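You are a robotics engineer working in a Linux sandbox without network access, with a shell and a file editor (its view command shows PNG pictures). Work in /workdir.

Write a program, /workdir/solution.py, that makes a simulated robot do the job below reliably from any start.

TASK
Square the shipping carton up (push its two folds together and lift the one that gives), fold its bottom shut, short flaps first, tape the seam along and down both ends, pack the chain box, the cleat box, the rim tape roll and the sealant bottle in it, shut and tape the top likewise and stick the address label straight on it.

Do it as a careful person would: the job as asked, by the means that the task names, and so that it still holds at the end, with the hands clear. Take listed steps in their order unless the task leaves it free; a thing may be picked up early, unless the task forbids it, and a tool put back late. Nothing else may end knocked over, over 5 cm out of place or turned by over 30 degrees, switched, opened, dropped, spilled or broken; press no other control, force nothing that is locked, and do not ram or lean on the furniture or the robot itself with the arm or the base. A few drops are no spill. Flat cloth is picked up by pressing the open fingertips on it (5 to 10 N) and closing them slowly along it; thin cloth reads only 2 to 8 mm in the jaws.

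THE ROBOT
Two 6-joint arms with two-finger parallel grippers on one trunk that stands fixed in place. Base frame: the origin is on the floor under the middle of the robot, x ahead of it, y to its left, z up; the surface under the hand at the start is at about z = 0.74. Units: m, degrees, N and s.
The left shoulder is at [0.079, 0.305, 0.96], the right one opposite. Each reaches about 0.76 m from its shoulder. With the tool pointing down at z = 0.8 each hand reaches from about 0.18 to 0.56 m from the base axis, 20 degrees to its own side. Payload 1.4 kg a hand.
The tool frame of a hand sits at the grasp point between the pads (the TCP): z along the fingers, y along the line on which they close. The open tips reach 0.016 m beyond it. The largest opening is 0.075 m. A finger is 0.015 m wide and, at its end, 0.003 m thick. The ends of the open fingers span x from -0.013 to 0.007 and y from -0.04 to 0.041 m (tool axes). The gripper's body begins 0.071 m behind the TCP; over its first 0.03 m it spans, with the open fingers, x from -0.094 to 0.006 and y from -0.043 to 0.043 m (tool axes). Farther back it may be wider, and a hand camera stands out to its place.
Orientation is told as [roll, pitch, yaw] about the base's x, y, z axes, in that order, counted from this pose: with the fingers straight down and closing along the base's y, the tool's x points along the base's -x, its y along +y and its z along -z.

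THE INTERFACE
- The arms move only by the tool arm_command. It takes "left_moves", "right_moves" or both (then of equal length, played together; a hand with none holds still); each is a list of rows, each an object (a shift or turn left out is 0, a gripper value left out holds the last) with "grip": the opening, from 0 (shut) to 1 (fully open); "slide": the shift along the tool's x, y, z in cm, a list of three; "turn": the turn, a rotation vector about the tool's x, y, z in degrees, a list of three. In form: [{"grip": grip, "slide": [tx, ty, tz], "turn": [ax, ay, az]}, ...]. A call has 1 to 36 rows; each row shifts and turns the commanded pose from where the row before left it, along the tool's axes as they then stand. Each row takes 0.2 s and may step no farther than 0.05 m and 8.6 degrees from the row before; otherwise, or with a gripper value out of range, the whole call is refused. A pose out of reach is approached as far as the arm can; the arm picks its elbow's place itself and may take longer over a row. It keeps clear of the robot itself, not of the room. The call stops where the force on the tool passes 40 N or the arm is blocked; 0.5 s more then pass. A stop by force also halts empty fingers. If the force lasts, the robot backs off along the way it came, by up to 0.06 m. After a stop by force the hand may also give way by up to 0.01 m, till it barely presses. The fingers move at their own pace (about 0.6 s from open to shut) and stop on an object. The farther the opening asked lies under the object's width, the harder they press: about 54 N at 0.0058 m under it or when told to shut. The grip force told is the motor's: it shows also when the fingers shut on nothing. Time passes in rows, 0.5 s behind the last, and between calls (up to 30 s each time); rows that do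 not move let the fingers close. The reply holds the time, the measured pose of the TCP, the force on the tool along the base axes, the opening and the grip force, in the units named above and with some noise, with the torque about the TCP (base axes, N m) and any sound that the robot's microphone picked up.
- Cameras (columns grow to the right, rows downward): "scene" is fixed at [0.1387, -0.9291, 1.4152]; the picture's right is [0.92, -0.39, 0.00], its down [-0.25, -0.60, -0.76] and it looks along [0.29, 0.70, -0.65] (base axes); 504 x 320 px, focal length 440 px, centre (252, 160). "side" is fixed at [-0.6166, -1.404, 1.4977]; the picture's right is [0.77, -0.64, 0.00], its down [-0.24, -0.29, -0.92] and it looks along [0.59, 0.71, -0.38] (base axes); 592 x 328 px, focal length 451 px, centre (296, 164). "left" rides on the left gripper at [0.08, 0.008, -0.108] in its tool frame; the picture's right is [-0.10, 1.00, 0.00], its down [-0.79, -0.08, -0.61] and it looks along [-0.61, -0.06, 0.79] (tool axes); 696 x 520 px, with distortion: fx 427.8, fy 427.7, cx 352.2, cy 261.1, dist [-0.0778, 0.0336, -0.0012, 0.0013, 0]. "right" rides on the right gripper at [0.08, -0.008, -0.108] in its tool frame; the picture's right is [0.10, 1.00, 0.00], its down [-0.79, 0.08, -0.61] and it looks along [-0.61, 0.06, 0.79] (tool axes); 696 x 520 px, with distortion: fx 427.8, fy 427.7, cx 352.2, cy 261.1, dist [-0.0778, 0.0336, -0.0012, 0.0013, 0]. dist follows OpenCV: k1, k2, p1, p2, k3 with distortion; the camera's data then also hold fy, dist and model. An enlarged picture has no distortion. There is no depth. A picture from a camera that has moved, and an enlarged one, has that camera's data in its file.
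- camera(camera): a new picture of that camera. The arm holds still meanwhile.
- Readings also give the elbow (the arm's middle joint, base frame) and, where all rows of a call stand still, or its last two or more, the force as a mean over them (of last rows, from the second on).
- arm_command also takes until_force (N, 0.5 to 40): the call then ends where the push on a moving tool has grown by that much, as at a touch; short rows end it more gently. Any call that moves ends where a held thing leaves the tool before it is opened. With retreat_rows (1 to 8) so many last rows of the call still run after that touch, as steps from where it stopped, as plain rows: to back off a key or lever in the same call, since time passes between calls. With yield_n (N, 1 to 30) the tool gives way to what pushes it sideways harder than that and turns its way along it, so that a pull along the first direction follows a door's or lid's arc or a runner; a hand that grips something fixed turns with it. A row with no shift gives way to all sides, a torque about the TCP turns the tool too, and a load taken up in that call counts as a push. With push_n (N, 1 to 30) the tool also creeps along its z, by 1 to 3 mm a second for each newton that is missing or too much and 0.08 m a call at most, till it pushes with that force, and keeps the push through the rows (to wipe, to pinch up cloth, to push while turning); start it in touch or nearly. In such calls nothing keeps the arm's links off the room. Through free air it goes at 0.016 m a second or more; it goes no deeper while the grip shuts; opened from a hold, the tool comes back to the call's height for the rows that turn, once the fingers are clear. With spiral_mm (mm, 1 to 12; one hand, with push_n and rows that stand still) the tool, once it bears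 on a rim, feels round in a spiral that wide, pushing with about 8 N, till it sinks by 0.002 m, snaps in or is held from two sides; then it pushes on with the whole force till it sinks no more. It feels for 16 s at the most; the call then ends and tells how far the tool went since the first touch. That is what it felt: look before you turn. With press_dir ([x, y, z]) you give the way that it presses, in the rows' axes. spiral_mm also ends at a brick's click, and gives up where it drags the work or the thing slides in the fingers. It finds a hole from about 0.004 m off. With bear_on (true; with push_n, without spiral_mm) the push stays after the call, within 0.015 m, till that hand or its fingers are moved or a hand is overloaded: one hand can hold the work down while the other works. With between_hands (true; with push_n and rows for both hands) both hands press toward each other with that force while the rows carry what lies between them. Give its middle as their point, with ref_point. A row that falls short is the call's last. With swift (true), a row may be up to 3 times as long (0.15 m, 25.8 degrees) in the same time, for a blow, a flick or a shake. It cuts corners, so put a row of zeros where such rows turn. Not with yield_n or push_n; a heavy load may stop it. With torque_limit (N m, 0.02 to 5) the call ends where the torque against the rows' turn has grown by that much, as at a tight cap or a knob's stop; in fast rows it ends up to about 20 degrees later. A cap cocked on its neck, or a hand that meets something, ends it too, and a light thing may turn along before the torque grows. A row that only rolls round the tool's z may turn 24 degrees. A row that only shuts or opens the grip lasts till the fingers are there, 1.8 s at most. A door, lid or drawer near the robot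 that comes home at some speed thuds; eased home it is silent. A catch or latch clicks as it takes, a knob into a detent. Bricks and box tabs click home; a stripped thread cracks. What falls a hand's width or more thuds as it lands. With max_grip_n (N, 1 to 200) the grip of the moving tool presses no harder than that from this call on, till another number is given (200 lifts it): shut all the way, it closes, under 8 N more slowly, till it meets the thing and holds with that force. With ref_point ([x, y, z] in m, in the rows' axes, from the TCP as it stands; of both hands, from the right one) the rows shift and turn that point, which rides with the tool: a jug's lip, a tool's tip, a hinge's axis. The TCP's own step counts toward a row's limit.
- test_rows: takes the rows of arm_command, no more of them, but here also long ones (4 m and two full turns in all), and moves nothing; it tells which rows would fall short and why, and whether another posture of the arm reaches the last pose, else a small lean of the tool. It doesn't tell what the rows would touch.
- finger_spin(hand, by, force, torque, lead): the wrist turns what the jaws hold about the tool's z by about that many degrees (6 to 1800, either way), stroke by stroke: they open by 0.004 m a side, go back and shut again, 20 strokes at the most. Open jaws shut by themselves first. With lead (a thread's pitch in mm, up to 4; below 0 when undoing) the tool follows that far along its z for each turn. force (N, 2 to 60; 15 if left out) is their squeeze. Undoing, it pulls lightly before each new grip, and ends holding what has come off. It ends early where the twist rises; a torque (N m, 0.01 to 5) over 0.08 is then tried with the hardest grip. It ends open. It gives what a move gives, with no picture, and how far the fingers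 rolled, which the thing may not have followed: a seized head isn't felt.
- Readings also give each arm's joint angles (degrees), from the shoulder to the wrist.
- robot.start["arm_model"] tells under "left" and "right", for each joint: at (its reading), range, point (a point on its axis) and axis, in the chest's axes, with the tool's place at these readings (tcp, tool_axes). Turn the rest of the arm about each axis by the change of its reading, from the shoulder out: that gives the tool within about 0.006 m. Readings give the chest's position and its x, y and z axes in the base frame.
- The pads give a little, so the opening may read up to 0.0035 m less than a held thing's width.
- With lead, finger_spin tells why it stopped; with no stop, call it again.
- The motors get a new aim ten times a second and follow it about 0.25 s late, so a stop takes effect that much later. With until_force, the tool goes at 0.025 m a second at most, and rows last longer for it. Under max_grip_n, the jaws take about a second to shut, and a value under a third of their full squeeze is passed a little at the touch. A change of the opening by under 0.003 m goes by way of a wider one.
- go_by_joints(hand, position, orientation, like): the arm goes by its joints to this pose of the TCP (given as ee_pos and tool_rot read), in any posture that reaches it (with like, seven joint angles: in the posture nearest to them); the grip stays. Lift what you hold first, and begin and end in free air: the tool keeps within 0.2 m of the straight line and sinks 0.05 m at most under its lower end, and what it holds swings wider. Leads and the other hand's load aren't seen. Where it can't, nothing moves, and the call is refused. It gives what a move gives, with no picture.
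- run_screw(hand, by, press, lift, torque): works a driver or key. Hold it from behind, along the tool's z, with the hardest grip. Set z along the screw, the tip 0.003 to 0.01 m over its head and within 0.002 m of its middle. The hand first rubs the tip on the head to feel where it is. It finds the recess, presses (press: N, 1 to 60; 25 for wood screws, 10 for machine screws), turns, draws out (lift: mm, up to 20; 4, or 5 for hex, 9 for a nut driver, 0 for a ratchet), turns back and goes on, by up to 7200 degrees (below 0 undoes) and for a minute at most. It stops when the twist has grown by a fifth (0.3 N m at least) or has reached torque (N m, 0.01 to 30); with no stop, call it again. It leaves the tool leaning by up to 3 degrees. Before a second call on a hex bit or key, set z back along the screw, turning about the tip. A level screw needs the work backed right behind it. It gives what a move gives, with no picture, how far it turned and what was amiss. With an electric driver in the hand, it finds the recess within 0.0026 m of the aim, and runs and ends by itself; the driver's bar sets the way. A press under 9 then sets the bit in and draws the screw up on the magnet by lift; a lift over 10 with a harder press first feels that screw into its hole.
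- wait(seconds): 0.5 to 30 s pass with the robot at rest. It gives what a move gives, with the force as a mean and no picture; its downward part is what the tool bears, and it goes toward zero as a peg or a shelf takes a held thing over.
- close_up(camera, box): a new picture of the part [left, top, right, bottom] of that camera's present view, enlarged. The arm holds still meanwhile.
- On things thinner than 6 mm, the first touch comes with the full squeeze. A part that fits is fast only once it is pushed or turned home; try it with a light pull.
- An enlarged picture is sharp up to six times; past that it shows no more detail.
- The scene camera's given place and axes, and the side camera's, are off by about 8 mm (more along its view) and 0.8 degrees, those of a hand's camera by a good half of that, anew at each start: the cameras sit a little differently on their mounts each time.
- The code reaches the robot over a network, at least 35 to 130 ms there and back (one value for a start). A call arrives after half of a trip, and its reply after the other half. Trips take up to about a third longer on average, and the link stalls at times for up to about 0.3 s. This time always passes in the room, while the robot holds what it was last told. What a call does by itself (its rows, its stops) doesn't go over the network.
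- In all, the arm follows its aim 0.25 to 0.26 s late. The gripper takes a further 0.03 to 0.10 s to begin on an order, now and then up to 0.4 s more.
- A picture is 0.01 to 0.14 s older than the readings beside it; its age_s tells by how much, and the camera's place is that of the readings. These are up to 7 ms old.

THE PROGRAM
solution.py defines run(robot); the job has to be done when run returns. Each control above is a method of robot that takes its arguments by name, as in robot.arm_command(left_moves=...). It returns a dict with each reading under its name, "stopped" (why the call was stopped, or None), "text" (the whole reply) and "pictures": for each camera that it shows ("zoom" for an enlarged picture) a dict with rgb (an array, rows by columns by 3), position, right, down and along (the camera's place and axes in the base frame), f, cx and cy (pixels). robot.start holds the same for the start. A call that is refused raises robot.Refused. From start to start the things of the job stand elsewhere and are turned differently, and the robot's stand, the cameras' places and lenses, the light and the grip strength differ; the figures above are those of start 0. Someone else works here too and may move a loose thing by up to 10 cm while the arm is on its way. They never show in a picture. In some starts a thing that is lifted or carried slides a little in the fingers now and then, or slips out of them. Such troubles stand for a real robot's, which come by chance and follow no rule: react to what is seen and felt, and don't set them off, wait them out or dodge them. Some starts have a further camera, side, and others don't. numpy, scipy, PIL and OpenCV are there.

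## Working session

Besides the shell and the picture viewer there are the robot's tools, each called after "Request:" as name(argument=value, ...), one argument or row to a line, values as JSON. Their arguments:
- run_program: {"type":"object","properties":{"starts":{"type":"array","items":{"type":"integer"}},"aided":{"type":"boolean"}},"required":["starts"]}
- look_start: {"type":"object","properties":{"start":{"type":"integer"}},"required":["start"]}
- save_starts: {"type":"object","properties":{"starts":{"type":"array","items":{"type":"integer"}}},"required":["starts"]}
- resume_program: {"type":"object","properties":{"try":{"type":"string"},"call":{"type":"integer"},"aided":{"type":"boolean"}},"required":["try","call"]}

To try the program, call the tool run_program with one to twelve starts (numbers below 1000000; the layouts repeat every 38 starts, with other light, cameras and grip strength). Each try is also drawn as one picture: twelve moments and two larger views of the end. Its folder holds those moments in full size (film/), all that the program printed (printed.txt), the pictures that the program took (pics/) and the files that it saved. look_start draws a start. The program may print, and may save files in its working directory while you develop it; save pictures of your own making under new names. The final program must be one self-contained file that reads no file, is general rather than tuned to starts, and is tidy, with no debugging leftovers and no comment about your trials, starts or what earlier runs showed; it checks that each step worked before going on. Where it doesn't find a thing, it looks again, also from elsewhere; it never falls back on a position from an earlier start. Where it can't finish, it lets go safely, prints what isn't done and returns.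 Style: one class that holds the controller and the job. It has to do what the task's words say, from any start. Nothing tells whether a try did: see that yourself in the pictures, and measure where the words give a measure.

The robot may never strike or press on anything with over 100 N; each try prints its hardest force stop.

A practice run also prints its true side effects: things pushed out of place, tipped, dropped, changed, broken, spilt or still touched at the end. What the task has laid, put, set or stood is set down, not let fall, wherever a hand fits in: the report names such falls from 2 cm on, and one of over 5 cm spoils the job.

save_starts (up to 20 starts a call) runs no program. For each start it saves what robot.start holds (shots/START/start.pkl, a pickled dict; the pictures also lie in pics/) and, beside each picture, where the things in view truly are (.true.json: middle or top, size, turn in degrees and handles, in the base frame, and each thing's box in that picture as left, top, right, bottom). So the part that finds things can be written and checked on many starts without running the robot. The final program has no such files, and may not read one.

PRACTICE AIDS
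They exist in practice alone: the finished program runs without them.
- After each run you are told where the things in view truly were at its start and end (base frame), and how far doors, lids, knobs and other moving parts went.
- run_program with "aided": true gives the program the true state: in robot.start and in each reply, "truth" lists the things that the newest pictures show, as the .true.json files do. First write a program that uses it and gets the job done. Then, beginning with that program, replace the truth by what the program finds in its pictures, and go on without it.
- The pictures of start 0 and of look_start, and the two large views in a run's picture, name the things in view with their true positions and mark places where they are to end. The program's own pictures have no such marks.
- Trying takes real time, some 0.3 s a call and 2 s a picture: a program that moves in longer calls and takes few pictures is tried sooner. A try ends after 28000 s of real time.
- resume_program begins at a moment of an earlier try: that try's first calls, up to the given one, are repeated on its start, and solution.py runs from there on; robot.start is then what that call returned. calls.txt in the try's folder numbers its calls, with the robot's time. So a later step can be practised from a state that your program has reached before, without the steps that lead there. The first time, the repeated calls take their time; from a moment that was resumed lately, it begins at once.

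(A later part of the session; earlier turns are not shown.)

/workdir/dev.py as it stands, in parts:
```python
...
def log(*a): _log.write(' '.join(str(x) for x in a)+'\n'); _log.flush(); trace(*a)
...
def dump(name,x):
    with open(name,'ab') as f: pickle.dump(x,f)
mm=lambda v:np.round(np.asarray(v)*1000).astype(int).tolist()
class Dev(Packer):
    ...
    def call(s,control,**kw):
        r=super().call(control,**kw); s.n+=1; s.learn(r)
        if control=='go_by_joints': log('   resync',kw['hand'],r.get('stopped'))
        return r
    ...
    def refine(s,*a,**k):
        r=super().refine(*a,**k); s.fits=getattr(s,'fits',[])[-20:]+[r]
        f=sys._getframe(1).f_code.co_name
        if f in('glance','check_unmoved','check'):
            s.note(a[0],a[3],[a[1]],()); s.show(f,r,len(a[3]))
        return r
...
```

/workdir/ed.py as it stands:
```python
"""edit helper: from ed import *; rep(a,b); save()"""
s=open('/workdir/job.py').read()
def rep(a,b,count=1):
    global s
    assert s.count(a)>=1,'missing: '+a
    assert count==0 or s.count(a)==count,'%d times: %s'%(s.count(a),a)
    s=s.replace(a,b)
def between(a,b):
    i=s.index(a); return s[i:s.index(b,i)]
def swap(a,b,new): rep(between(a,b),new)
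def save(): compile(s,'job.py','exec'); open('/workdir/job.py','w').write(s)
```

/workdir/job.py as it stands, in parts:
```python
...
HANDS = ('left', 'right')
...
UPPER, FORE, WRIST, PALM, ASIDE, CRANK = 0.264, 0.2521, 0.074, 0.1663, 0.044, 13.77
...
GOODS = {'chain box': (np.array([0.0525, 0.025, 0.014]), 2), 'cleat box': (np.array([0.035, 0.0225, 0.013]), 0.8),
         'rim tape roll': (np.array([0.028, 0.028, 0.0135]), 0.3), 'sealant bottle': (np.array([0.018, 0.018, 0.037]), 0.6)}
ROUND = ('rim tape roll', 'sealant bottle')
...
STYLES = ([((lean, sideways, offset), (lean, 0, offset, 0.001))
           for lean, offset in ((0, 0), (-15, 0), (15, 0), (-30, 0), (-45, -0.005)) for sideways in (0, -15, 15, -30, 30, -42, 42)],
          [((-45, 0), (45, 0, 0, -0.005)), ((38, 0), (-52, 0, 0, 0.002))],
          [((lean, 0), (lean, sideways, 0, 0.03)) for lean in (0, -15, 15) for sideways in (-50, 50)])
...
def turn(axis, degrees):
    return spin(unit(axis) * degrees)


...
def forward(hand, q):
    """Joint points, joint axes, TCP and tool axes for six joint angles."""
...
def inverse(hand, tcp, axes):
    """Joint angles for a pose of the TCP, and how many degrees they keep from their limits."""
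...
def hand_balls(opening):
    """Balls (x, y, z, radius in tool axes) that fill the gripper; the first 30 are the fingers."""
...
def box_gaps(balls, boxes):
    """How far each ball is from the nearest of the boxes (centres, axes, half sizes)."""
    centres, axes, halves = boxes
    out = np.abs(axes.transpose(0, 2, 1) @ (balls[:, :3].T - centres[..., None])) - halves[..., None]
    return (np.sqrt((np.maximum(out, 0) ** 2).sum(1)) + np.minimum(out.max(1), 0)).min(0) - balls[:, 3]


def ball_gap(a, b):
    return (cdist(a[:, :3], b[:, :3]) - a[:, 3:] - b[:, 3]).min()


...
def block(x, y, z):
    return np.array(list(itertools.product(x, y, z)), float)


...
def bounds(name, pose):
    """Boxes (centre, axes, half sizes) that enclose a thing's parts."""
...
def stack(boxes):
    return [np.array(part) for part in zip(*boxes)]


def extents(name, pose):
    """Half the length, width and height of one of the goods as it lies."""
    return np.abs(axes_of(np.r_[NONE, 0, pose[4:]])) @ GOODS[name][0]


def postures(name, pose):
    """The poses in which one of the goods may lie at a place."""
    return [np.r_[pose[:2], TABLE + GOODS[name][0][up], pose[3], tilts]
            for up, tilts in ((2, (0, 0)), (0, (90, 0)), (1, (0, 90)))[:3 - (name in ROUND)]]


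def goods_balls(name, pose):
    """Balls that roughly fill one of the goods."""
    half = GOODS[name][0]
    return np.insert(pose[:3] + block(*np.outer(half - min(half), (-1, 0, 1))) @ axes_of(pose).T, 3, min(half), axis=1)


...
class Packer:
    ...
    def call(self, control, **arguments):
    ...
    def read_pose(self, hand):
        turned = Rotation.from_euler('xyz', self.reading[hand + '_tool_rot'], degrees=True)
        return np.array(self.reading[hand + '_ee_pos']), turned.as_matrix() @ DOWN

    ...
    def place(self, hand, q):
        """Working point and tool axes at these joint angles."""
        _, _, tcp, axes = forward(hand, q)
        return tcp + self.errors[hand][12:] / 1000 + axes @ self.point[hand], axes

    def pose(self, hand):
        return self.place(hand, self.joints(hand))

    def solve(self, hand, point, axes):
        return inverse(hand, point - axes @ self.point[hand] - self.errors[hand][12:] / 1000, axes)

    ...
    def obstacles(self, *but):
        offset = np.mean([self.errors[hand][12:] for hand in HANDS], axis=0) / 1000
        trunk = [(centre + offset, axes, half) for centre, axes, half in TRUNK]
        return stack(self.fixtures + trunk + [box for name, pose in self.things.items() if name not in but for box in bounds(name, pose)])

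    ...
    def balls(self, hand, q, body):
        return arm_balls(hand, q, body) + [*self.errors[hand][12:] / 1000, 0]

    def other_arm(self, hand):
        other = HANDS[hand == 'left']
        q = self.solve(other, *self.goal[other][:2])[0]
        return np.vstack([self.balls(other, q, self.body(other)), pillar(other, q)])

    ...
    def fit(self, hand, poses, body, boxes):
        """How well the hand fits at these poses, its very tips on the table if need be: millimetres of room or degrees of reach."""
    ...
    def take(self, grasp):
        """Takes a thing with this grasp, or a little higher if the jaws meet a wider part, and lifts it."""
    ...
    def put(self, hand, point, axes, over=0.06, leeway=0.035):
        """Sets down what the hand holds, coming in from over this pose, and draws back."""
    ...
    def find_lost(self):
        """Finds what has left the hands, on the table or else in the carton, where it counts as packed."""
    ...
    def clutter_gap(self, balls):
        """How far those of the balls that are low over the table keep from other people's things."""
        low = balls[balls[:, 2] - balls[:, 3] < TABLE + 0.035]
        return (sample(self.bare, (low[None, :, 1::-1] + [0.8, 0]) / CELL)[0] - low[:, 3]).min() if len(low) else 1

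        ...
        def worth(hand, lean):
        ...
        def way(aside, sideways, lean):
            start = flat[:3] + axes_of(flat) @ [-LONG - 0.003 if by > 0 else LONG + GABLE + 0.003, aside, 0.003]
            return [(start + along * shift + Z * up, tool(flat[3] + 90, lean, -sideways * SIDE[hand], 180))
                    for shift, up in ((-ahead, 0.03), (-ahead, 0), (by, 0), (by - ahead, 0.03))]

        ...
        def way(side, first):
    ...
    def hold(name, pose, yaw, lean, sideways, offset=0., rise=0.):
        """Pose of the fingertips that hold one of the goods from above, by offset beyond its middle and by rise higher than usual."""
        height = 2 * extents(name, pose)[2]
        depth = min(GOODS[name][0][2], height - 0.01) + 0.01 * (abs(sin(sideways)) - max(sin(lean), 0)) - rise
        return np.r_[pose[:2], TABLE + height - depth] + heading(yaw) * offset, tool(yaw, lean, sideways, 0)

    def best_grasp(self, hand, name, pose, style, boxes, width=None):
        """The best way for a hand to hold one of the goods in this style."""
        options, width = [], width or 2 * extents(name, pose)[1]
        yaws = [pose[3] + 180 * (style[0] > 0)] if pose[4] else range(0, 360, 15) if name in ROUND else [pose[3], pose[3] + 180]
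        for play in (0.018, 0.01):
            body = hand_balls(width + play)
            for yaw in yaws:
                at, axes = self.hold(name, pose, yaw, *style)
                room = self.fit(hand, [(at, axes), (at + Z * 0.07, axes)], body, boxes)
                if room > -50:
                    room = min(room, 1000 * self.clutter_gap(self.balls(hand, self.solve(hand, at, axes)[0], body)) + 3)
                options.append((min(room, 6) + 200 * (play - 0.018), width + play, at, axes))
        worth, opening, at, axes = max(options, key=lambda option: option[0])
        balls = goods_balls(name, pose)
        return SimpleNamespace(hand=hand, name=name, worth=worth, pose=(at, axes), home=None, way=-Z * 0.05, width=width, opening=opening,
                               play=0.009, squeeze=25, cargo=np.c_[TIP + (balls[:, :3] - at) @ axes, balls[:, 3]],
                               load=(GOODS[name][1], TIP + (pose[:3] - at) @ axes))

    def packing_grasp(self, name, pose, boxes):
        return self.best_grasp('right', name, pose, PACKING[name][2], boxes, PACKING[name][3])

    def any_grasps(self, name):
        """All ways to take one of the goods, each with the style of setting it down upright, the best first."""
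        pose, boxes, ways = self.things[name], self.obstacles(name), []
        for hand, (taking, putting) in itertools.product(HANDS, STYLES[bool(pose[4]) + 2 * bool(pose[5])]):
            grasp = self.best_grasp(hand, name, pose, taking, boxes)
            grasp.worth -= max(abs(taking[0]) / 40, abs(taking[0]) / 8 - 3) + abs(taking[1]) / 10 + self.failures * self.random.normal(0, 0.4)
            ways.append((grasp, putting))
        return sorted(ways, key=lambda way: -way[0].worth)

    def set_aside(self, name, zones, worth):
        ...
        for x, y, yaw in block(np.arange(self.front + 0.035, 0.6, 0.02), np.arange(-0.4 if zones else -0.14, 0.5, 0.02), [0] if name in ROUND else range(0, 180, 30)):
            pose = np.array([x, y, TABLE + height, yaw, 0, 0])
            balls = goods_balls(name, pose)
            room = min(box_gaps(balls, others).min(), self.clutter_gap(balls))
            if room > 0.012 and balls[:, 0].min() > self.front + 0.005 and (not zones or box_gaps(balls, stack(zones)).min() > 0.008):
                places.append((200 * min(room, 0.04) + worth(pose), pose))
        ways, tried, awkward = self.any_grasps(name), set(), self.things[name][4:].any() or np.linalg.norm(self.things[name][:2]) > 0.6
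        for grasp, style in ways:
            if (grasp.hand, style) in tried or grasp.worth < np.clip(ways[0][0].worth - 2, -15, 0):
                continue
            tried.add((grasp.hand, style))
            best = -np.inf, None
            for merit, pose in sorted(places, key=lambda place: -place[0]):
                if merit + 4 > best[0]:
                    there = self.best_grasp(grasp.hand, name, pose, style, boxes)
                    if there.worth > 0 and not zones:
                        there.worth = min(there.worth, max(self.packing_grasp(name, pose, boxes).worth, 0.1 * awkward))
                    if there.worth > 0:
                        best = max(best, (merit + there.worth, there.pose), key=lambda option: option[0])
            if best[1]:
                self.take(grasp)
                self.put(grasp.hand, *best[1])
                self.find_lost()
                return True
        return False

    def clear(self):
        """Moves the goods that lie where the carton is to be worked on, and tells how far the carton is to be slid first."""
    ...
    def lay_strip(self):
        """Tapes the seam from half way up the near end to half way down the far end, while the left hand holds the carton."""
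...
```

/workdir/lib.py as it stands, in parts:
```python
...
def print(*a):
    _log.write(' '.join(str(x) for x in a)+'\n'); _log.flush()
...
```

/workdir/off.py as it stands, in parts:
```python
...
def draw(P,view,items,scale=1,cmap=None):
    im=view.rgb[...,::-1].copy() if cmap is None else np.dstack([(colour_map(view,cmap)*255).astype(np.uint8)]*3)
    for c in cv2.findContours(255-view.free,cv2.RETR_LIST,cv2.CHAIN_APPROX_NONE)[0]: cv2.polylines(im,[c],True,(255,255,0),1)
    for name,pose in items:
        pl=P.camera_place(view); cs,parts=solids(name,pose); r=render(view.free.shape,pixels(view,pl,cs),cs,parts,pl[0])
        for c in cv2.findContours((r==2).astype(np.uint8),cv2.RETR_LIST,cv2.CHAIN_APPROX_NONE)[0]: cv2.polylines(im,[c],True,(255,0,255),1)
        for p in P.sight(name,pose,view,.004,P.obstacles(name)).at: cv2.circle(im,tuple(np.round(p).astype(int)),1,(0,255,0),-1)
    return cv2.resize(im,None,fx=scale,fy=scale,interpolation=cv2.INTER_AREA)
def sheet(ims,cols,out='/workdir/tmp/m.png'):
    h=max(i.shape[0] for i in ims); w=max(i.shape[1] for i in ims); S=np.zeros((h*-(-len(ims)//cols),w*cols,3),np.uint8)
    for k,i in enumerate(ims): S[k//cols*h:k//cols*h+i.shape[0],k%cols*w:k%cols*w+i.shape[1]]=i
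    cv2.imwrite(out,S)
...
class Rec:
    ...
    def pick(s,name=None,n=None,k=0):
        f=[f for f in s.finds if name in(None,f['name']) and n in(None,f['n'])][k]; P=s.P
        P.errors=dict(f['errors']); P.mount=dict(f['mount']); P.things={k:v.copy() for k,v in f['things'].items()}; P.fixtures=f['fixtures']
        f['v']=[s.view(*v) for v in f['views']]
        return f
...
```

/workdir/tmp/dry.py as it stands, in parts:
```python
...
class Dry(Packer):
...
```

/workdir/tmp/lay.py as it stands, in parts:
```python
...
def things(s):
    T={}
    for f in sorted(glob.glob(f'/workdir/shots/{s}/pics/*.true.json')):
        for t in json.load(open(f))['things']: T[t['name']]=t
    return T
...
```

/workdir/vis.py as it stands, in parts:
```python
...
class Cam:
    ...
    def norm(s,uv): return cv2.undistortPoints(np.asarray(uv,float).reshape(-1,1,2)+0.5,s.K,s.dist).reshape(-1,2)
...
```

```bash
cd /workdir && awk '/== 11 /,0' runs/078_start106/log.txt | cut -c1-170 | head -30; for s in 103 102 104 108; do grep -B5 -A1 'TROUBLE' runs/078_start$s/trace.txt | grep -B5 -A1 'lay_strip\|tape:' | cut -c1-200 | tail -7; echo; done
```

```text
== 11 pack the sealant bottle [call 581, t 1248, real 1120, cpu 90]
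   [588] found carton 4v 0.93/555 u0.5 [402 -158 742] 133 [-2 -1 0 -3 0 2] err [1 -1 0] -0.1
   [594] found sealant bottle 3v 1.00/30 u0.6 [507 243 777] 0  err [0 2 0] 0.0
   take left sealant bottle [507, 243, 777] open 54 worth 6.0
   put left sealant bottle [345, 40, 778]
   [617] found sealant bottle 3v 0.88/43 u0.5 [344 38 777] -45  err [2 -1 0] 0.0
   take right sealant bottle [342, 38, 803] open 38 worth 6.0
   put right sealant bottle [369, -195, 808]
   !! TROUBLE ['pack:1521', 'put:694', 'travel:645', 'move:524', 'act:532']
   [630] at |l [49 580 978] e[0 0 0] a0 F[0 0 0] w75 |r [397 -20 1032] e[0 0 0] a0 F[0 0 -1]
        fB=90 lB=90 bT=1 fT=1 lT=0 rT=-0 bW=93 lW=87 rW=87 ([465, -105, 795], -47.0, 90)
Trying to pack the sealant bottle: the arms stopped: stopped in row 11 (right hand): the held thing left the tool; the commanded pose is now the measured one
   resync left None
   resync right None
   [644] inside sealant bottle False 3v [2548 3057 1733 0] | ch[-45 16 21] 1/0 cl[60 17 20] -14/0 ri[-4 12 49] 41/0
   [650] found sealant bottle 3v 1.00/45 u0.6 [450 111 758] 33 TIPPED[90.  0.] err [-1 -1 0] 0.0 tilt 90
   [657] found carton 4v 0.90/530 u0.3 [402 -158 742] 132 [-3 1 0 -2 -1 3] err [1 -1 0] -0.5
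   [663] found sealant bottle 3v 0.98/50 u0.5 [450 112 758] 32 TIPPED[90.  0.] err [0 0 0] 0.0 tilt 90
   [667] found sealant bottle 3v 1.00/49 u0.5 [450 110 758] 32 TIPPED[90.  0.] err [0 -2 0] 0.0 tilt 90
   [671] found sealant bottle 3v 0.97/30 u0.7 [452 112 758] 32 TIPPED[90.  0.] err [1 0 0] 0.0 tilt 90
   [675] found sealant bottle 3v 1.00/84 u0.5 [451 111 758] 33 TIPPED[90.  0.] err [0 -1 0] 0.0 tilt 90
   [679] found sealant bottle 3v 0.99/79 u0.5 [450 111 758] 33 TIPPED[90.  0.] err [-1 -1 0] 0.0 tilt 90
   [683] found sealant bottle 3v 1.00/93 u0.4 [450 111 758] 33 TIPPED[90.  0.] err [-1 -1 0] 0.0 tilt 90
   [687] found sealant bottle 3v 1.00/93 u0.4 [451 111 758] 33 TIPPED[90.  0.] err [0 -1 0] 0.0 tilt 90
   !! TROUBLE ['pack:1524']
   [687] at |l [395 231 919] e[-1 -2 -1] a0 F[-2 2 1] w75 |r [51 -580 980] e[1 0 0] a1 F[0 0 0] w75
        fB=90 lB=90 fT=1 lT=0 lW=87 ([465, -105, 795], -47.0, 90)
Trying to pack the sealant bottle: the sealant bottle does not get into the carton
   [698] found carton 4v 0.93/458 u1.2 [403 -157 742] 133 [-2 0 -1 -2 1 2] err [2 0 0] 0.4
   [703] found sealant bottle 3v 1.00/29 u0.8 [451 112 758] 32 TIPPED[90.  0.] err [0 0 0] 0.0 tilt 90
   [917] roller goal [119 -3 -41] read [120 -5 -40] true [123 -7 -39] F [-6 2 0]  rip
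   [918] roller goal [120 -2 -49] read [120 -4 -48] true [122 -5 -46] F [-6 1 0] 
   [919] roller goal [120 -3 -50] read [121 -3 -47] true [127 -5 -48] F [-6 2 -2]  snap
   [920] roller goal [156 0 -40] read [155 -2 -40] true [165 -7 -44] F [0 0 1] 
   [921] lift_off:1619 |l [451 -116 892] e[4 -1 -5] a1 F[1 -1 0]
   !! TROUBLE ['tape:1760', 'lay_strip:1728', 'pass_yard:1549', 'travel:645', 'move:524', 'act:532']
   [925] at |l [55 580 986] e[0 0 0] a0 F[0 0 0] |r [728 26 1094] e[0 0 0] a0 F[0 0 0] w22

   [980] roller goal [125 -6 -37] read [125 -6 -40] true [122 0 -34] F [-4 -2 0]  rip
   [981] roller goal [125 -6 -46] read [124 -6 -49] true [122 0 -43] F [-4 -2 0]  rip
   [982] roller goal [125 -5 -46] read [126 -3 -47] true [124 2 -45] F [-5 -1 -1]  snap
   [983] roller goal [156 0 -40] read [152 -3 -46] true [155 -2 -48] F [1 -3 3] 
   [984] lift_off:1619 |l [447 -122 893] e[0 -1 -5] a1 F[0 1 0]
   !! TROUBLE ['tape:1760', 'lay_strip:1728', 'pass_yard:1549', 'travel:645', 'move:524', 'act:532']
   [988] at |l [51 579 979] e[0 0 0] a0 F[0 0 0] |r [643 31 1355] e[0 0 0] a0 F[0 1 0] w22

   [391] roller goal [114 5 -43] read [114 5 -42] true [120 2 -35] F [-6 1 -1]  rip
   [392] roller goal [114 4 -52] read [114 4 -51] true [120 1 -44] F [-6 2 -1] 
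   [393] roller goal [114 4 -53] read [106 4 -52] true [115 -1 -49] F [-4 -1 0]  snap
   [394] roller goal [156 0 -40] read [155 2 -45] true [169 -8 -45] F [1 -3 3] 
   [395] lift_off:1619 |l [444 -126 974] e[-2 -3 3] a1 F[0 0 0]
   !! TROUBLE ['tape:1760', 'lay_strip:1728', 'pass_yard:1549', 'travel:645', 'move:524', 'act:532']
   [399] at |l [52 581 979] e[0 0 0] a0 F[0 0 0] |r [530 81 1368] e[0 0 0] a0 F[0 0 0] w22

   [898] roller goal [-54 0 15] read [-71 -4 15] true [-66 -8 15] F [1 -1 -5]  rip
   [899] roller goal [-31 2 15] read [-50 -1 15] true [-46 -6 15] F [2 -1 -5]  rip
   [900] lift_off:1619 |l [367 -149 883] e[-1 -1 -12] a1 F[-2 2 3] w53
   [902] brace:1614 |l [437 -134 875] e[-3 -3 -5] a0 F[0 2 1]
   [903] brace:1615 |l [442 -138 860] e[2 -7 5] a1 F[0 1 -14]
   !! TROUBLE ['tape:1760', 'lay_strip:1717', 'unrolls:1671', 'roll:1666', 'lead:1647', 'move:524', 'act:532']
   [905] at |l [440 -137 854] e[0 0 0] a0 F[0 1 0] |r [402 -176 861] e[0 0 0] a0 F[0 1 -5] w22
```

```bash
cd /workdir && sed -n '/^    def gun_grasp/,/^    def gun_at/p' job.py; sed -n '922,927p' runs/078_start103/calls.txt | cut -c1-300; sed -n '396,401p' runs/078_start104/calls.txt | cut -c1-300
```

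```text
    def gun_grasp(self, pose, side=0, lean=25, twist=0, cant=0):
        """A grasp on the handle of the lying gun; as they close, the jaws turn the gun by twist and roll it by cant."""
        hold, opening = tool(side, lean, 0, 0), 0.05 if cant else SPAN
        axes = turn(Z, pose[3] + twist) @ turn(X, cant) @ hold
        at, way = np.r_[pose[:2], TABLE + 0.029] + turn(Z, pose[3]) @ GUN_GRASP + axes @ TIP, axes[:, 2] * 0.08
        worth = self.fit('right', [(at, axes), (at - way, axes), (at + Z * 0.06, axes)], hand_balls(opening),
                         [part[1:] for part in self.obstacles('tape gun')])
        return SimpleNamespace(hand='right', name='tape gun', worth=worth, pose=(at, axes), home=None, way=way, width=0.022, opening=opening,
                               play=0.04, squeeze=200, cargo=np.c_[(GUN_BALLS[:, :3] - GUN_GRASP) @ hold, GUN_BALLS[:, 3]],
                               load=(4.5, (X * 0.02 - GUN_GRASP) @ hold))

    def working_grasp(self, pose):
        return max((self.gun_grasp(pose, twist=twist) for twist in range(0, 25, 4)), key=lambda grasp: min(grasp.worth, 2))

    def gun_yard(self, yaw):
        """A pose of the gun that is well inside the table and well within reach."""
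        return np.array([max(self.front + 0.12, 0.39), -0.47, TABLE + 0.029, yaw, 0, 0])

    def pass_yard(self):
        """Carries the gun, level and low, to where it is swung up and down, for it can be picked up again from there."""
        point, axes = self.gun_grasp(self.gun_yard(60)).pose
        self.travel('right', point + Z * 0.07 + axes @ (self.point['right'] - TIP), axes)

    def fetch_gun(self):
        """Takes the gun in whatever way the hand can, and lays it at home or else better than it lay; tells whether that could be done."""
        lying, options = self.things['tape gun'], []
        places = [(0, self.gun_home), *((2 + abs(yaw - 40) / 30, self.gun_yard(yaw)) for yaw in range(-110, 221, 30))]
        for style in GUN_STYLES:
            worth, grasp = max(((min(grasp.worth, 3) - (abs(twist) + 2 * abs(cant)) / 40, grasp) for twist in (0, -25, 25)
                                for cant in (0, -15, 15, -30, 30) for grasp in [self.gun_grasp(lying, *style, twist, cant)]), key=lambda pair: pair[0])
            for cost, pose in places:
                there = self.gun_grasp(pose, *style, 12 * (not cost))
                if min(grasp.worth, there.worth) > -1:
                    options.append((worth + min(there.worth, 3) / 3 - cost, grasp, there))
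        if options:
            _, grasp, there = max(options, key=lambda option: option[0])
            grasp.home = there.pose
            self.take(grasp)
            self.put_back('right')
        return bool(options)

    def take_gun(self):
        self.work_with('right', TIP)
        for _ in range(4):
            grasp, home = self.working_grasp(self.look_for('tape gun')), self.working_grasp(self.gun_home)
            if grasp.worth > min(home.worth, 2) - 3:
                grasp.home = home.pose
                self.take(grasp)
                self.pass_yard()
                return self.work_with('right', (ROLLER - GUN_GRASP) @ GUN_HOLD)
            if not self.fetch_gun():
                break
        raise Trouble('the tape gun lies out of reach')

    def tidy_gun(self):
        """Sees to it that the gun lies where it was found; tells whether it does."""
        for _ in range(4):
            off = self.look_for('tape gun') - self.gun_home
            if np.linalg.norm(off[:2]) < 0.04 and abs(wrap(off[3])) < 25:
                return True
            if not self.fetch_gun():
                break
        return False

    def gun_at(self, along, up, tilt):
922 1909.1 s arm_command
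923 1910.6 s arm_command
924 1919.6 s arm_command
925 1921.2 s wait
926 1922.5 s arm_command
927 1924.0 s wait
396 902.8 s arm_command
397 904.6 s arm_command
398 913.6 s arm_command
399 915.2 s wait
400 916.5 s arm_command
401 918.1 s wait
```

```bash
cd /workdir && cat > tmp/ld.py <<'EOF'
from dry import *
def load(run,idx):
    st=int(run.split('start')[1])%38; D=Dry(st); S=pickle.load(open(f'runs/{run}/state{idx}.pkl','rb'))
    for k in ('errors','mount','things','fixtures','front','bare','gun_home','former','goal','point','sent'): setattr(D,k,S[k])
    D.S=S; return D
EOF
cat > tmp/a1.py <<'EOF'
from ld import *
for run,idx in (('078_start103',14),('078_start102',14),('078_start104',6),('078_start97',14)):
    D=load(run,idx); old=D.route
    def route(h,end):
        s=D.solve(h,*D.goal[h][:2])[0]; w=old(h,end)
        if sys._getframe(2).f_code.co_name=='pass_yard':
            P=np.array([forward(h,q)[2] for q in w]); print(run,np.round(s),np.round(end),len(w),'zmax %.2f'%P[:,2].max(),'min bend %.0f'%(w[:,2].min()-CRANK),'q1',np.round([w[:,0].min(),w[:,0].max()]),'q5',np.round([w[:,4].min(),w[:,4].max()]), 'wrist r %.2f'%min(np.linalg.norm((forward(h,q)[0][4]-forward(h,q)[0][0])[:2]) for q in w))
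        return w
    D.route=route
    D.lay_strip()
EOF
./py tmp/a1.py
```

```text
078_start103 [-52.  60.  56.  56.  66. 109.] [-47.  53.  68.  66.  66.  72.] 7 zmax 0.83 min bend 44 q1 [-51. -47.] q5 [66. 66.] wrist r 0.46
078_start103 [ 76. -16. 136.   0. 130.  -7.] [-47.  53.  68.  66.  66.  72.] 103 zmax 1.18 min bend 54 q1 [-47.  76.] q5 [ 59. 151.] wrist r 0.26
078_start102 [-44.  30. 109.  31.  67. 112.] [-51.  46.  82.  62.  67.  67.] 15 zmax 0.83 min bend 68 q1 [-51. -44.] q5 [67. 67.] wrist r 0.37
078_start102 [ 78. -16. 135.   2. 132.  -5.] [-51.  46.  82.  62.  67.  67.] 87 zmax 1.18 min bend 68 q1 [-51.  76.] q5 [ 67. 131.] wrist r 0.26
078_start104 [-58.  48.  79.  45.  66. 110.] [-53.  45.  84.  61.  67.  65.] 7 zmax 0.83 min bend 66 q1 [-57. -53.] q5 [66. 67.] wrist r 0.42
078_start104 [ 78. -22. 123.  20. 130.  -7.] [-53.  45.  84.  61.  67.  65.] 89 zmax 1.33 min bend 58 q1 [-53.  76.] q5 [ 66. 129.] wrist r 0.24
078_start97 [-55.  53.  68.  51.  66. 109.] [-49.  48.  76.  64.  67.  69.] 6 zmax 0.84 min bend 55 q1 [-54. -49.] q5 [66. 67.] wrist r 0.44
078_start97 [ 73. -19. 137.  -0. 126. -10.] [-49.  48.  76.  64.  67.  69.] 83 zmax 1.19 min bend 63 q1 [-49.  71.] q5 [ 50. 124.] wrist r 0.25
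```

```bash
cd /workdir && grep -h 'blocked' runs/0[67]*/log.txt | sed 's/; the comm.*//' | sort | uniq -c | sort -rn | head -20; grep -l 'row 36' runs/*/log.txt | tr '\n' ' '; grep -A8 'pass_yard:1549' runs/078_start10[234]/trace.txt | cut -d/ -f3- | cut -c1-190 | grep -v 'bT=\|fT=\|bB=\|Trying' | head -30
```

```text
      5 Trying to square the carton up: the arms stopped: stopped in row 21 (left hand): the arm was blocked (hand on something outside)
      4 Trying to square the carton up: the arms stopped: stopped in row 24 (left hand): the arm was blocked (hand on something outside)
      3 Trying to square the carton up: the arms stopped: stopped in row 3 (left hand): the arm was blocked (hand on something outside)
      2 Trying to tape the top: the arms stopped: stopped in row 9 (left hand): the arm was blocked (hand on something outside)
      2 Trying to tape the top: the arms stopped: stopped in row 36 (right hand): the arm was blocked
      1 Trying to tape the top: the arms stopped: stopped in row 22 (left hand): the arm was blocked (hand on something outside)
      1 Trying to tape the bottom: the arms stopped: stopped in row 36 (right hand): the arm was blocked
      1 Trying to look over the table: the arms stopped: stopped in row 10 (right hand): the arm was blocked (forearm on the robot's body)
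      1 Trying to fold the long bottom flaps: the arms stopped: stopped in row 1 (left hand): the arm was blocked (hand on something outside)
runs/078_start102/log.txt runs/078_start103/log.txt runs/078_start104/log.txt trace.txt:   [350] pass_yard:1549 |r [397 -532 826] e[0 4 3] a0 F[-1 0 1] w22
trace.txt-   [353] hold_down:1603 |l [381 -105 1001] e[5 2 2] a0 F[0 0 0] w53 l93 r93 b53 f53
trace.txt-   [354] hold_down:1604 |l [381 -108 937] e[5 0 8] a1 F[2 -2 -15] w52 l93 r93 b90 f90
trace.txt-   [356] sight_roller:1624 |r [499 -222 960] e[1 1 -1] a1 F[0 0 1] w22
trace.txt-   [357] sight match 0.74 seen [32, 44] off [-30, -5] edge -5 slit 0.34 at -1
trace.txt-   [357] roller goal [-117 0 40] read [-117 2 39] true [-114 5 43] F [0 0 1] 
trace.txt-   !! TROUBLE ['tape:1760', 'lay_strip:1701', 'sight_roller:1638']
trace.txt-   [357] at |l [382 -108 937] e[6 0 8] a1 F[2 -2 -15] w52 |r [499 -222 960] e[1 1 -1] a1 F[0 0 1] w22
--
trace.txt:   [434] pass_yard:1549 |r [396 -533 826] e[0 3 2] a0 F[0 0 0] w22
trace.txt-   [437] hold_down:1603 |l [376 -114 1001] e[1 -1 2] a1 F[0 0 0] w53 l93 r93 b53 f53
trace.txt-   [438] hold_down:1604 |l [379 -116 937] e[4 -2 8] a1 F[2 -2 -15] w52 l93 r93 b90 f90
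trace.txt-   [439] sight_roller:1624 |r [499 -224 964] e[3 4 3] a1 F[0 0 -1] w22
trace.txt-   [440] sight_roller:1625 |r [497 -228 961] e[0 0 0] a0 F[0 0 0] w22
trace.txt-   [441] sight match 0.87 seen [-7, 43] off [7, -3] edge -5 slit 0.25 at 5
trace.txt-   [441] roller goal [-117 0 40] read [-117 0 40] true [-112 -9 42] F [0 0 0] 
trace.txt-   [442] roller goal [-144 7 -47] read [-145 6 -43] true [-144 0 -40] F [0 1 -1] 
trace.txt-   [443] roller goal [-124 7 -46] read [-126 7 -44] true [-125 2 -42] F [0 0 0] 
--
trace.txt:   [478] pass_yard:1549 |r [530 -371 842] e[0 2 3] a0 F[0 0 0] w22
trace.txt-   put right tape gun [440, -503, 753]
trace.txt-   [479] put:694 |r [441 -502 811] e[1 1 -2] a1 F[-1 0 0] w22
trace.txt-   [480] put:695 |r [438 -502 811] e[-1 1 -2] a1 F[-1 -1 0] w22
trace.txt-   [481] put:695 |r [440 -503 814] e[1 0 1] a1 F[0 -1 1] w22
trace.txt-   [482] put:697 |r [441 -505 773] e[1 -1 5] a1 F[0 0 -1] w22
trace.txt-   [483] put:700 |r [440 -504 769] e[0 -1 1] a0 F[0 0 -1] w22
trace.txt-   [484] put:701 |r [440 -503 755] e[1 0 1] a0 F[0 0 -1] w22
trace.txt-   [485] put:703 |r [440 -505 753] e[1 -1 0] a1 F[-1 0 0] w62
--
trace.txt:   [940] pass_yard:1549 |r [399 -536 822] e[2 -1 -1] a1 F[0 0 0] w22
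```

```bash
cd /workdir && cat > tmp/b1.py <<'EOF'
from ld import *
R=Rec('078_start100'); f=R.pick('chain box',470+1) if 0 else None
print([ (f['n'],f['name']) for f in R.finds if f['n']>460][:4])
f=R.pick('chain box',465); D=load('078_start100',8); D.things=dict(f['things']); D.things['chain box']=np.array([.355,.121,.754,-60,0,0])
g=D.packing_grasp('chain box',D.things['chain box'],D.obstacles('chain box')); print(g.worth,g.pose[0],g.pose[1])
for up in (0,.026):
    q,m=D.solve('right',g.pose[0]+Z*up,g.pose[1]); body=hand_balls(.068); B=D.balls('right',q,body); print(np.round(q),m)
    for k,p in D.things.items():
        G=box_gaps(B,stack(bounds(k,p))); print('  ',k,np.round(p[:4],3),'%.0f'%(G.min()*1000),G.argmin(),np.round(B[G.argmin()],3))
    G=box_gaps(B,stack(TRUNK)); print('trunk',G.min(),G.argmin()); print('clutter',D.clutter_gap(B), 'other',ball_gap(B,D.other_arm('right')))
f=[f for f in R.finds if f['n']==471 or f['n']==470]; f=R.pick('chain box',f[0]['n']); ims=[draw(R.P,f['v'][0],[('chain box',f['guesses'][0])],.8)]
f=R.pick('chain box',465); ims+=[draw(R.P,v,[('chain box',D.things['chain box'])],.8) for v in f['v'][:1]]
sheet(ims,2)
EOF
./py tmp/b1.py; ls runs/078_start100/film
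```

```text
[(465, 'chain box'), (489, 'carton'), (494, 'chain box'), (518, 'carton')]
4.637065381546155 [0.355  0.121  0.7576] [[-0.4668  0.866  -0.1792]
 [ 0.8085  0.5     0.3104]
 [ 0.3584  0.     -0.9336]]
[ 44.  59.  69.  46.  70. 105.] 13.324501500277947
   card [ 0.621 -0.285  0.743  0.235] 209 10 [0.447 0.053 0.793 0.012]
   address label [  0.514   0.062   0.813 -94.102] 5 41 [0.435 0.043 0.814 0.016]
   cleat box [  0.557   0.199   0.753 -89.957] 126 11 [0.424 0.094 0.806 0.012]
   rim tape roll [ 0.273  0.06   0.754 14.666] 28 15 [0.323 0.099 0.778 0.004]
   sealant bottle [ 0.453  0.179  0.776 44.794] 46 3 [0.406 0.122 0.819 0.01 ]
   carton [  0.406  -0.154   0.741 133.56 ] 21 33 [0.383 0.013 0.814 0.016]
   tape gun [ 0.455 -0.62   0.769 10.093] 515 58 [ 0.236 -0.132  1.092  0.045]
   chain box [  0.355   0.121   0.754 -60.   ] 10 27 [0.321 0.107 0.762 0.002]
trunk 0.1539415278948656 15
clutter 0.09971874612569809 other 0.05899258684074625
[ 44.  56.  68.  50.  70. 105.] 13.324501500277947
   card [ 0.621 -0.285  0.743  0.235] 216 10 [0.447 0.053 0.819 0.012]
   address label [  0.514   0.062   0.813 -94.102] -1 10 [0.447 0.053 0.819 0.012]
   cleat box [  0.557   0.199   0.753 -89.957] 134 7 [0.421 0.09  0.801 0.007]
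   rim tape roll [ 0.273  0.06   0.754 14.666] 36 28 [0.327 0.098 0.783 0.002]
   sealant bottle [ 0.453  0.179  0.776 44.794] 50 1 [0.396 0.132 0.817 0.006]
   carton [  0.406  -0.154   0.741 133.56 ] 21 33 [0.383 0.013 0.84  0.016]
   tape gun [ 0.455 -0.62   0.769 10.093] 519 58 [ 0.232 -0.136  1.102  0.045]
   chain box [  0.355   0.121   0.754 -60.   ] 18 28 [0.327 0.098 0.783 0.002]
trunk 0.15394152789486548 15
clutter 1 other 0.048424631808803395
00_0s.png
01_46s.png
02_80s.png
03_156s.png
04_220s.png
05_312s.png
06_396s.png
07_562s.png
08_769s.png
09_1013s.png
10_1124s.png
11_1275s.pngTraceback (most recent call last):
  File "/workdir/tmp/b1.py", line 11, in <module>
    f=[f for f in R.finds if f['n']==471 or f['n']==470]; f=R.pick('chain box',f[0]['n']); ims=[draw(R.P,f['v'][0],[('chain box',f['guesses'][0])],.8)]
                                                                               ~^^^
IndexError: list index out of range
```

View /workdir/tmp/m.png

```text
The path /workdir/tmp/m.png does not exist. Please provide a valid path.
```

```bash
cd /workdir && cat > e1.py <<'EOF'
from ed import *
rep("room = self.fit(hand, [(at, axes), (at + Z * 0.07, axes)], body, boxes)","room = self.fit(hand, [(at + Z * up, axes) for up in (0, 0.02, 0.04, 0.07)], body, boxes)")
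save()
EOF
python3 e1.py; python3 - <<'EOF'
s=open('/workdir/dev.py').read()
s=s.replace("""        if f in('glance','check_unmoved','check'):""","""        if f=='<genexpr>' and sys._getframe(2).f_code.co_name=='glance' and (r.share>.5 or (a[1]==s.things[a[0]]).all()): f='glance'
        if f in('glance','check_unmoved','check'):""")
s=s.replace("""        if control=='go_by_joints':""","""        if r.get('stopped') and 'left the tool' not in r['stopped']: log('   STOP',r['text'].replace('\\n',' | ')[:900],*[(h,mm(s.read_pose(h)[0]),np.round(inverse(h,*s.read_pose(h))[0])) for h in HANDS]); dump('stops.pkl',(s.n,control,kw,{k:v for k,v in r.items() if k not in('pictures','truth')},prev,s.sent))
        if control=='go_by_joints':""").replace("        r=super().call(control,**kw); s.n+=1","        prev={k:v for k,v in s.reading.items() if k not in('pictures','truth')}; r=super().call(control,**kw); s.n+=1")
open('/workdir/dev.py','w').write(s)
EOF
cat > tmp/c1.py <<'EOF'
from ld import *
R=Rec('078_start106'); f=R.pick('sealant bottle',663); D=load('078_start106',11); D.things=dict(f['things']); n='sealant bottle'
print({k:np.round(v[:6],3) for k,v in D.things.items()})
for g,s in D.any_grasps(n): print(g.hand,s,'%.1f'%g.worth,np.round(g.pose[0],3), np.round(D.solve(g.hand,*g.pose)[0]),'%.0f'%D.solve(g.hand,*g.pose)[1])
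ims=[draw(R.P,v,[(n,D.things[n])],.7) for v in f['v'][:2]]; sheet(ims,2)
EOF
./py tmp/c1.py; sed -n '/^def bottle_shape/,/^def finger/p;/^def bounds/,/^def pixels/p' job.py
```

```text
{'card': array([  0.631,  -0.245,   0.74 ,   3.025, -60.   ,   0.   ]), 'address label': array([   0.613,    0.097,    0.813, -105.107,    0.   ,    0.   ]), 'carton': array([  0.402,  -0.158,   0.742, 132.497,   0.   ,   0.   ]), 'tape gun': array([ 0.503, -0.567,  0.768, 18.785,  0.   ,  0.   ]), 'sealant bottle': array([ 0.45 ,  0.111,  0.758, 32.801, 90.   ,  0.   ])}
left (45, 0, 0, -0.005) -86.6 [0.45  0.111 0.75 ] [  16.   89.   14.  110.   58. -141.] -23
left (-52, 0, 0, 0.002) -104.3 [0.45  0.111 0.756] [ 12.  93.  14. 103.  64.  38.] -47
right (45, 0, 0, -0.005) -252.6 [0.45  0.111 0.75 ] [  45.   90.   14.  120.   82. -172.] -193
right (-52, 0, 0, 0.002) -286.6 [0.45  0.111 0.756] [ 44.  93.  14. 111.  83.   9.] -231
def bottle_shape():
    return ([drum(0.01, (0.025, 0.037)), drum(0.018, (0.003, 0.01)), drum(0.018, (-0.03, -0.026))],
            [drum(0.018, (-0.037, -0.03)), drum(0.018, (-0.026, 0.003)), np.vstack([drum(0.018, (0.01, 0.015)), drum(0.01, [0.025])])])


def finger_shape(opening):
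def bounds(name, pose):
    """Boxes (centre, axes, half sizes) that enclose a thing's parts."""
    boxes = []
    if name == 'carton':
        top = pose[6] + WALL
        for angle, out, width in zip(pose[9:], (X * LONG, -X * LONG, -Y * SHORT, Y * SHORT), (SHORT, SHORT, LONG, LONG)):
            along = Z * cos(angle) - unit(out) * sin(angle)
            boxes += [(out + Z * top / 2, frame(Z, out), np.array([BOARD, width, top / 2])),
                      (out + Z * top + along * FLAP / 2, frame(along, unit(out) + Z), np.array([BOARD, width, FLAP / 2]))]
    elif name == 'tape gun':
        boxes = [(np.array([0.036, 0.01, 0]), turn(Z, angle), np.array([0.055, 0.023, 0.028])) for angle in range(0, 180, 45)]
        boxes += [(np.array([x, y, 0]), np.eye(3), np.array(half)) for x, y, *half in ((-0.08, -0.017, 0.075, 0.011, 0.018), (0.11, -0.03, 0.045, 0.035, 0.029))]
    else:
        parts = sum(SHAPES[name][1](*pose[6:]), [])
        boxes = [((part.max(0) + part.min(0)) / 2, np.eye(3), np.ptp(part, axis=0) / 2)
                 for part in (parts if len(parts) < 4 else [np.vstack(parts)])]
    axes = axes_of(pose)
    return [(pose[:3] + axes @ centre, axes @ own, half) for centre, own, half in boxes]


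def stack(boxes):
    return [np.array(part) for part in zip(*boxes)]


def extents(name, pose):
    """Half the length, width and height of one of the goods as it lies."""
    return np.abs(axes_of(np.r_[NONE, 0, pose[4:]])) @ GOODS[name][0]


def postures(name, pose):
    """The poses in which one of the goods may lie at a place."""
    return [np.r_[pose[:2], TABLE + GOODS[name][0][up], pose[3], tilts]
            for up, tilts in ((2, (0, 0)), (0, (90, 0)), (1, (0, 90)))[:3 - (name in ROUND)]]


def goods_balls(name, pose):
    """Balls that roughly fill one of the goods."""
    half = GOODS[name][0]
    return np.insert(pose[:3] + block(*np.outer(half - min(half), (-1, 0, 1))) @ axes_of(pose).T, 3, min(half), axis=1)


def pixels(view, place, points):
```

View /workdir/tmp/m.png

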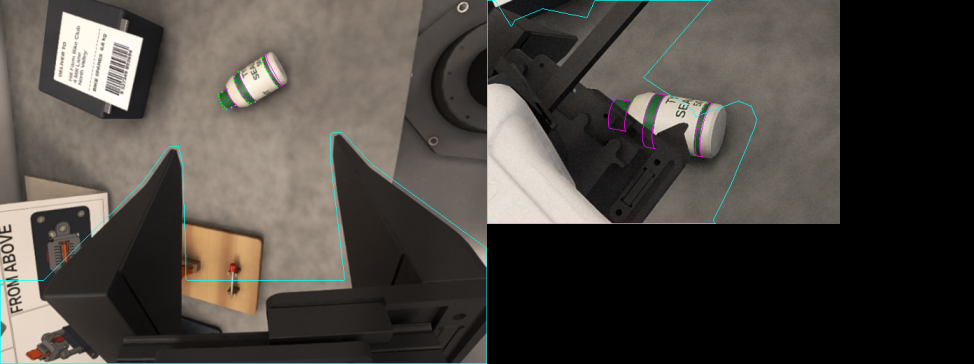

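```bash
cd /workdir && cat > e1.py <<'EOF'
from ed import *
rep('''        height = 2 * extents(name, pose)[2]
        depth = min(GOODS[name][0][2], height - 0.01) + 0.01''','''        height = 2 * extents(name, pose)[2]
        usual = height / 2 + 0.008 if name in ROUND and pose[4] else GOODS[name][0][2]
        depth = min(usual, height - 0.01) + 0.01''')
rep('''        yaws = [pose[3] + 180 * (style[0] > 0)] if pose[4] else range(0, 360, 15) if name in ROUND else [pose[3], pose[3] + 180]
''','''        yaws = range(0, 360, 15) if name in ROUND and not pose[4] else [pose[3], pose[3] + 180]
        if name == 'sealant bottle' and pose[4] and abs(style[0]) > 35:
            yaws = [yaws[style[0] > 0]]
''')
swap('''    def any_grasps(self, name):''','''            if (grasp.hand, style) in tried''','''    def any_grasps(self, name, pose=None, righting=True):
        """All ways to take one of the goods, each with the style of setting it down, the best first."""
        pose, boxes, ways = self.things[name] if pose is None else pose, self.obstacles(name), []
        for hand, (taking, putting) in itertools.product(HANDS, STYLES[righting * (bool(pose[4]) + 2 * bool(pose[5]))]):
            grasp = self.best_grasp(hand, name, pose, taking, boxes)
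            grasp.worth -= (righting * (not pose[4]) * max(abs(taking[0]) / 40, abs(taking[0]) / 8 - 3) + abs(taking[1]) / 10
                            + self.failures * self.random.normal(0, 0.4))
            ways.append((grasp, putting))
        return sorted(ways, key=lambda way: -way[0].worth)

    def free_places(self, name, like, yaws, zones, worth):
        """The poses, tilted like this one, in which one of the goods has room outside the zones, with their worth, the best first."""
        others, places = [part[1:] for part in self.obstacles(name)], []
        for x, y, yaw in block(np.arange(self.front + 0.035, 0.6, 0.02), np.arange(-0.4 if zones else -0.14, 0.5, 0.02), yaws):
            pose = np.r_[x, y, like[2], yaw, like[4:]]
            balls = goods_balls(name, pose)
            room = min(box_gaps(balls, others).min(), self.clutter_gap(balls))
            if room > 0.012 and balls[:, 0].min() > self.front + 0.005 and (not zones or box_gaps(balls, stack(zones)).min() > 0.008):
                places.append((200 * min(room, 0.04) + worth(pose), pose))
        return sorted(places, key=lambda place: -place[0])

    def turn_round(self, name):
        """Lays one of the goods that has tipped over so that a hand can right it; tells whether that could be done."""
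        lying, boxes = self.things[name], self.obstacles(name)
        grasps = [grasp for grasp, _ in self.any_grasps(name, righting=False)[:8] if grasp.worth > -2]
        for _, pose in self.free_places(name, lying, range(0, 360, 30), [], lambda pose: 20 * min(pose[0] - self.front, 0.1)):
            turned = turn(Z, pose[3] - lying[3])
            for grasp in grasps:
                point, axes = pose[:3] + turned @ (grasp.pose[0] - lying[:3]) + Z * 0.001, turned @ grasp.pose[1]
                if self.fit(grasp.hand, [(point + Z * up, axes) for up in (0, 0.03, 0.06)], hand_balls(grasp.opening), boxes) > 4:
                    if self.any_grasps(name, pose)[0][0].worth < 3:
                        break
                    self.take(grasp)
                    self.put(grasp.hand, point, axes)
                    self.find_lost()
                    return True
        return False

    def set_aside(self, name, zones, worth):
        """Moves one of the goods to the free place outside the zones that is worth most, and sets it upright there, or at least
        comes a step nearer to that; tells whether that could be done."""
        boxes, tipped = self.obstacles(name), self.things[name][4:].any()
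        places = self.free_places(name, postures(name, self.things[name])[0], [0] if name in ROUND else range(0, 180, 30), zones, worth)
        ways, tried, awkward = self.any_grasps(name), set(), tipped or np.linalg.norm(self.things[name][:2]) > 0.6
        for grasp, style in ways:
''')
rep("grasp.worth < np.clip(ways[0][0].worth - 2, -15, 0):","grasp.worth < np.clip(ways[0][0].worth - 2, -2 if tipped else -15, 0):")
rep("for merit, pose in sorted(places, key=lambda place: -place[0]):","for merit, pose in places:")
rep('''                self.find_lost()
                return True
        return False

    def clear(self):''','''                self.find_lost()
                return True
        return tipped and self.turn_round(name)

    def clear(self):''')
save()
EOF
python3 e1.py; awk '/== 11 /,/== 12/' runs/078_start101/log.txt | cut -c1-150 | head -40;  awk '/== 11 /,/== 12/' runs/078_start95/log.txt | cut -c1-150 | grep -v 'at |\|B=\|T='| head -40
```

```text
== 11 pack the sealant bottle [call 713, t 1492, real 1324, cpu 120]
   [720] found carton 4v 0.96/544 u0.3 [406 -157 741] 134 [-2 -2 0 -2 1 1] err [2 -1 -1] -0.4
   [726] MISSED sealant bottle 3v 0.29/113 u0.5 [358 238 777] 45  err [5 1 0] 0.0
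   [728] MISSED sealant bottle 4v 0.48/157 u0.4 [358 237 777] 45  err [6 0 0] 0.0
   [732] MISSED sealant bottle 7v 0.43/283 u0.4 [357 237 777] 45  err [5 0 0] 0.0
   [734] MISSED sealant bottle 8v 0.48/310 u0.3 [358 237 776] 45  err [5 0 -1] 0.0
   !! TROUBLE ['pack:1508', 'look_for:986']
   [734] at |l [269 277 945] e[-1 2 -2] a0 F[3 -2 -2] w75 |r [52 -581 981] e[2 -1 1] a0 F[0 0 -1] w75
        fT=1 lT=0 lW=88 ([461, -98, 795], -46.0, 90)
Trying to pack the sealant bottle: the sealant bottle is not to be found
   [745] found carton 4v 0.92/477 u0.3 [406 -156 742] 134 [-2 -1 -1 -2 2 2] err [2 0 0] 0.2
   [750] MISSED sealant bottle 3v 0.34/120 u0.5 [357 238 777] 45  err [5 0 0] 0.0
   [752] MISSED sealant bottle 4v 0.46/151 u0.4 [357 237 777] 45  err [4 0 0] 0.0
   [756] MISSED sealant bottle 7v 0.44/287 u0.3 [357 237 777] 45  err [5 0 0] 0.0
   [758] MISSED sealant bottle 8v 0.50/320 u0.3 [358 238 777] 45  err [5 0 0] 0.0
   !! TROUBLE ['pack:1508', 'look_for:986']
   [758] at |l [293 304 943] e[0 0 0] a0 F[-1 0 1] w75 |r [52 -579 981] e[2 1 1] a0 F[0 0 -1] w75
        lT=0 lW=88 ([461, -98, 795], -46.0, 90)
Trying to pack the sealant bottle: the sealant bottle is not to be found
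   [768] found carton 4v 0.91/513 u0.3 [406 -157 742] 134 [-2 -1 2 -1 2 2] err [2 -1 0] 0.3
   [773] MISSED sealant bottle 3v 0.31/115 u0.6 [356 237 777] 45  err [4 0 0] 0.0
   [775] MISSED sealant bottle 4v 0.50/159 u0.4 [357 238 776] 45  err [5 1 -1] 0.0
   [779] MISSED sealant bottle 7v 0.50/228 u0.3 [357 238 776] 45  err [4 1 -1] 0.0
   [781] found sealant bottle 8v 0.58/262 u0.3 [357 238 777] 45  err [5 1 0] 0.0
   take left sealant bottle [357, 238, 777] open 54 worth 6.4
   put left sealant bottle [335, 40, 778]
   [799] found sealant bottle 3v 0.99/67 u0.5 [335 40 777] 15  err [4 0 0] 0.0
   take right sealant bottle [336, 38, 803] open 38 worth 6.0
   put right sealant bottle [374, -195, 808]
   [823] inside sealant bottle True 1v [2838 2517 1613 475] | ch[-44 15 21] 3/0 cl[63 17 20] -14/0 ri[-3 10 49] 79/0 se[-9 -48 41] 77/0
        bB=90 lB=90 bT=1 fT=1 lT=0 rT=-0 bW=92 lW=88 rW=88 ([461, -98, 795], -46.0, 90)
== 12 fold the short top flaps [call 823, t 1732, real 1508, cpu 152]
== 11 pack the sealant bottle [call 624, t 1398, real 1216, cpu 103]
   [630] found carton 4v 0.92/434 u0.3 [404 -161 742] 133 [-3 -1 0 -2 0 0] err [3 -1 0] -0.1
   [636] found sealant bottle 3v 0.99/139 u0.4 [328 78 777] 30  err [2 0 0] 0.0
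   take right sealant bottle [327, 79, 803] open 38 worth 6.0
   !! TROUBLE ['pack:1520', 'take:673', 'grip:571', 'act:532']
Trying to pack the sealant bottle: the arms stopped: stopped in row 1 (right hand): the held thing left the tool; the commanded pose is now the measur
   resync left None
   resync right None
   [662] found carton 4v 0.82/473 u0.3 [403 -160 742] 133 [-4 -1 0 -5 2 -2] err [1 1 0] 0.1
   [667] found sealant bottle 3v 0.89/145 u0.4 [330 81 777] 30  err [3 0 0] 0.0
   take right sealant bottle [329, 83, 803] open 38 worth 6.0
   put right sealant bottle [371, -197, 808]
   [690] inside sealant bottle True 1v [2641 2361 1104 457] | ch[-39 15 21] 4/0 cl[60 14 20] -14/0 ri[-4 10 49] -63/0 se[-10 -49 41] -65/0
== 12 fold the short top flaps [call 690, t 1554, real 1317, cpu 111]
```

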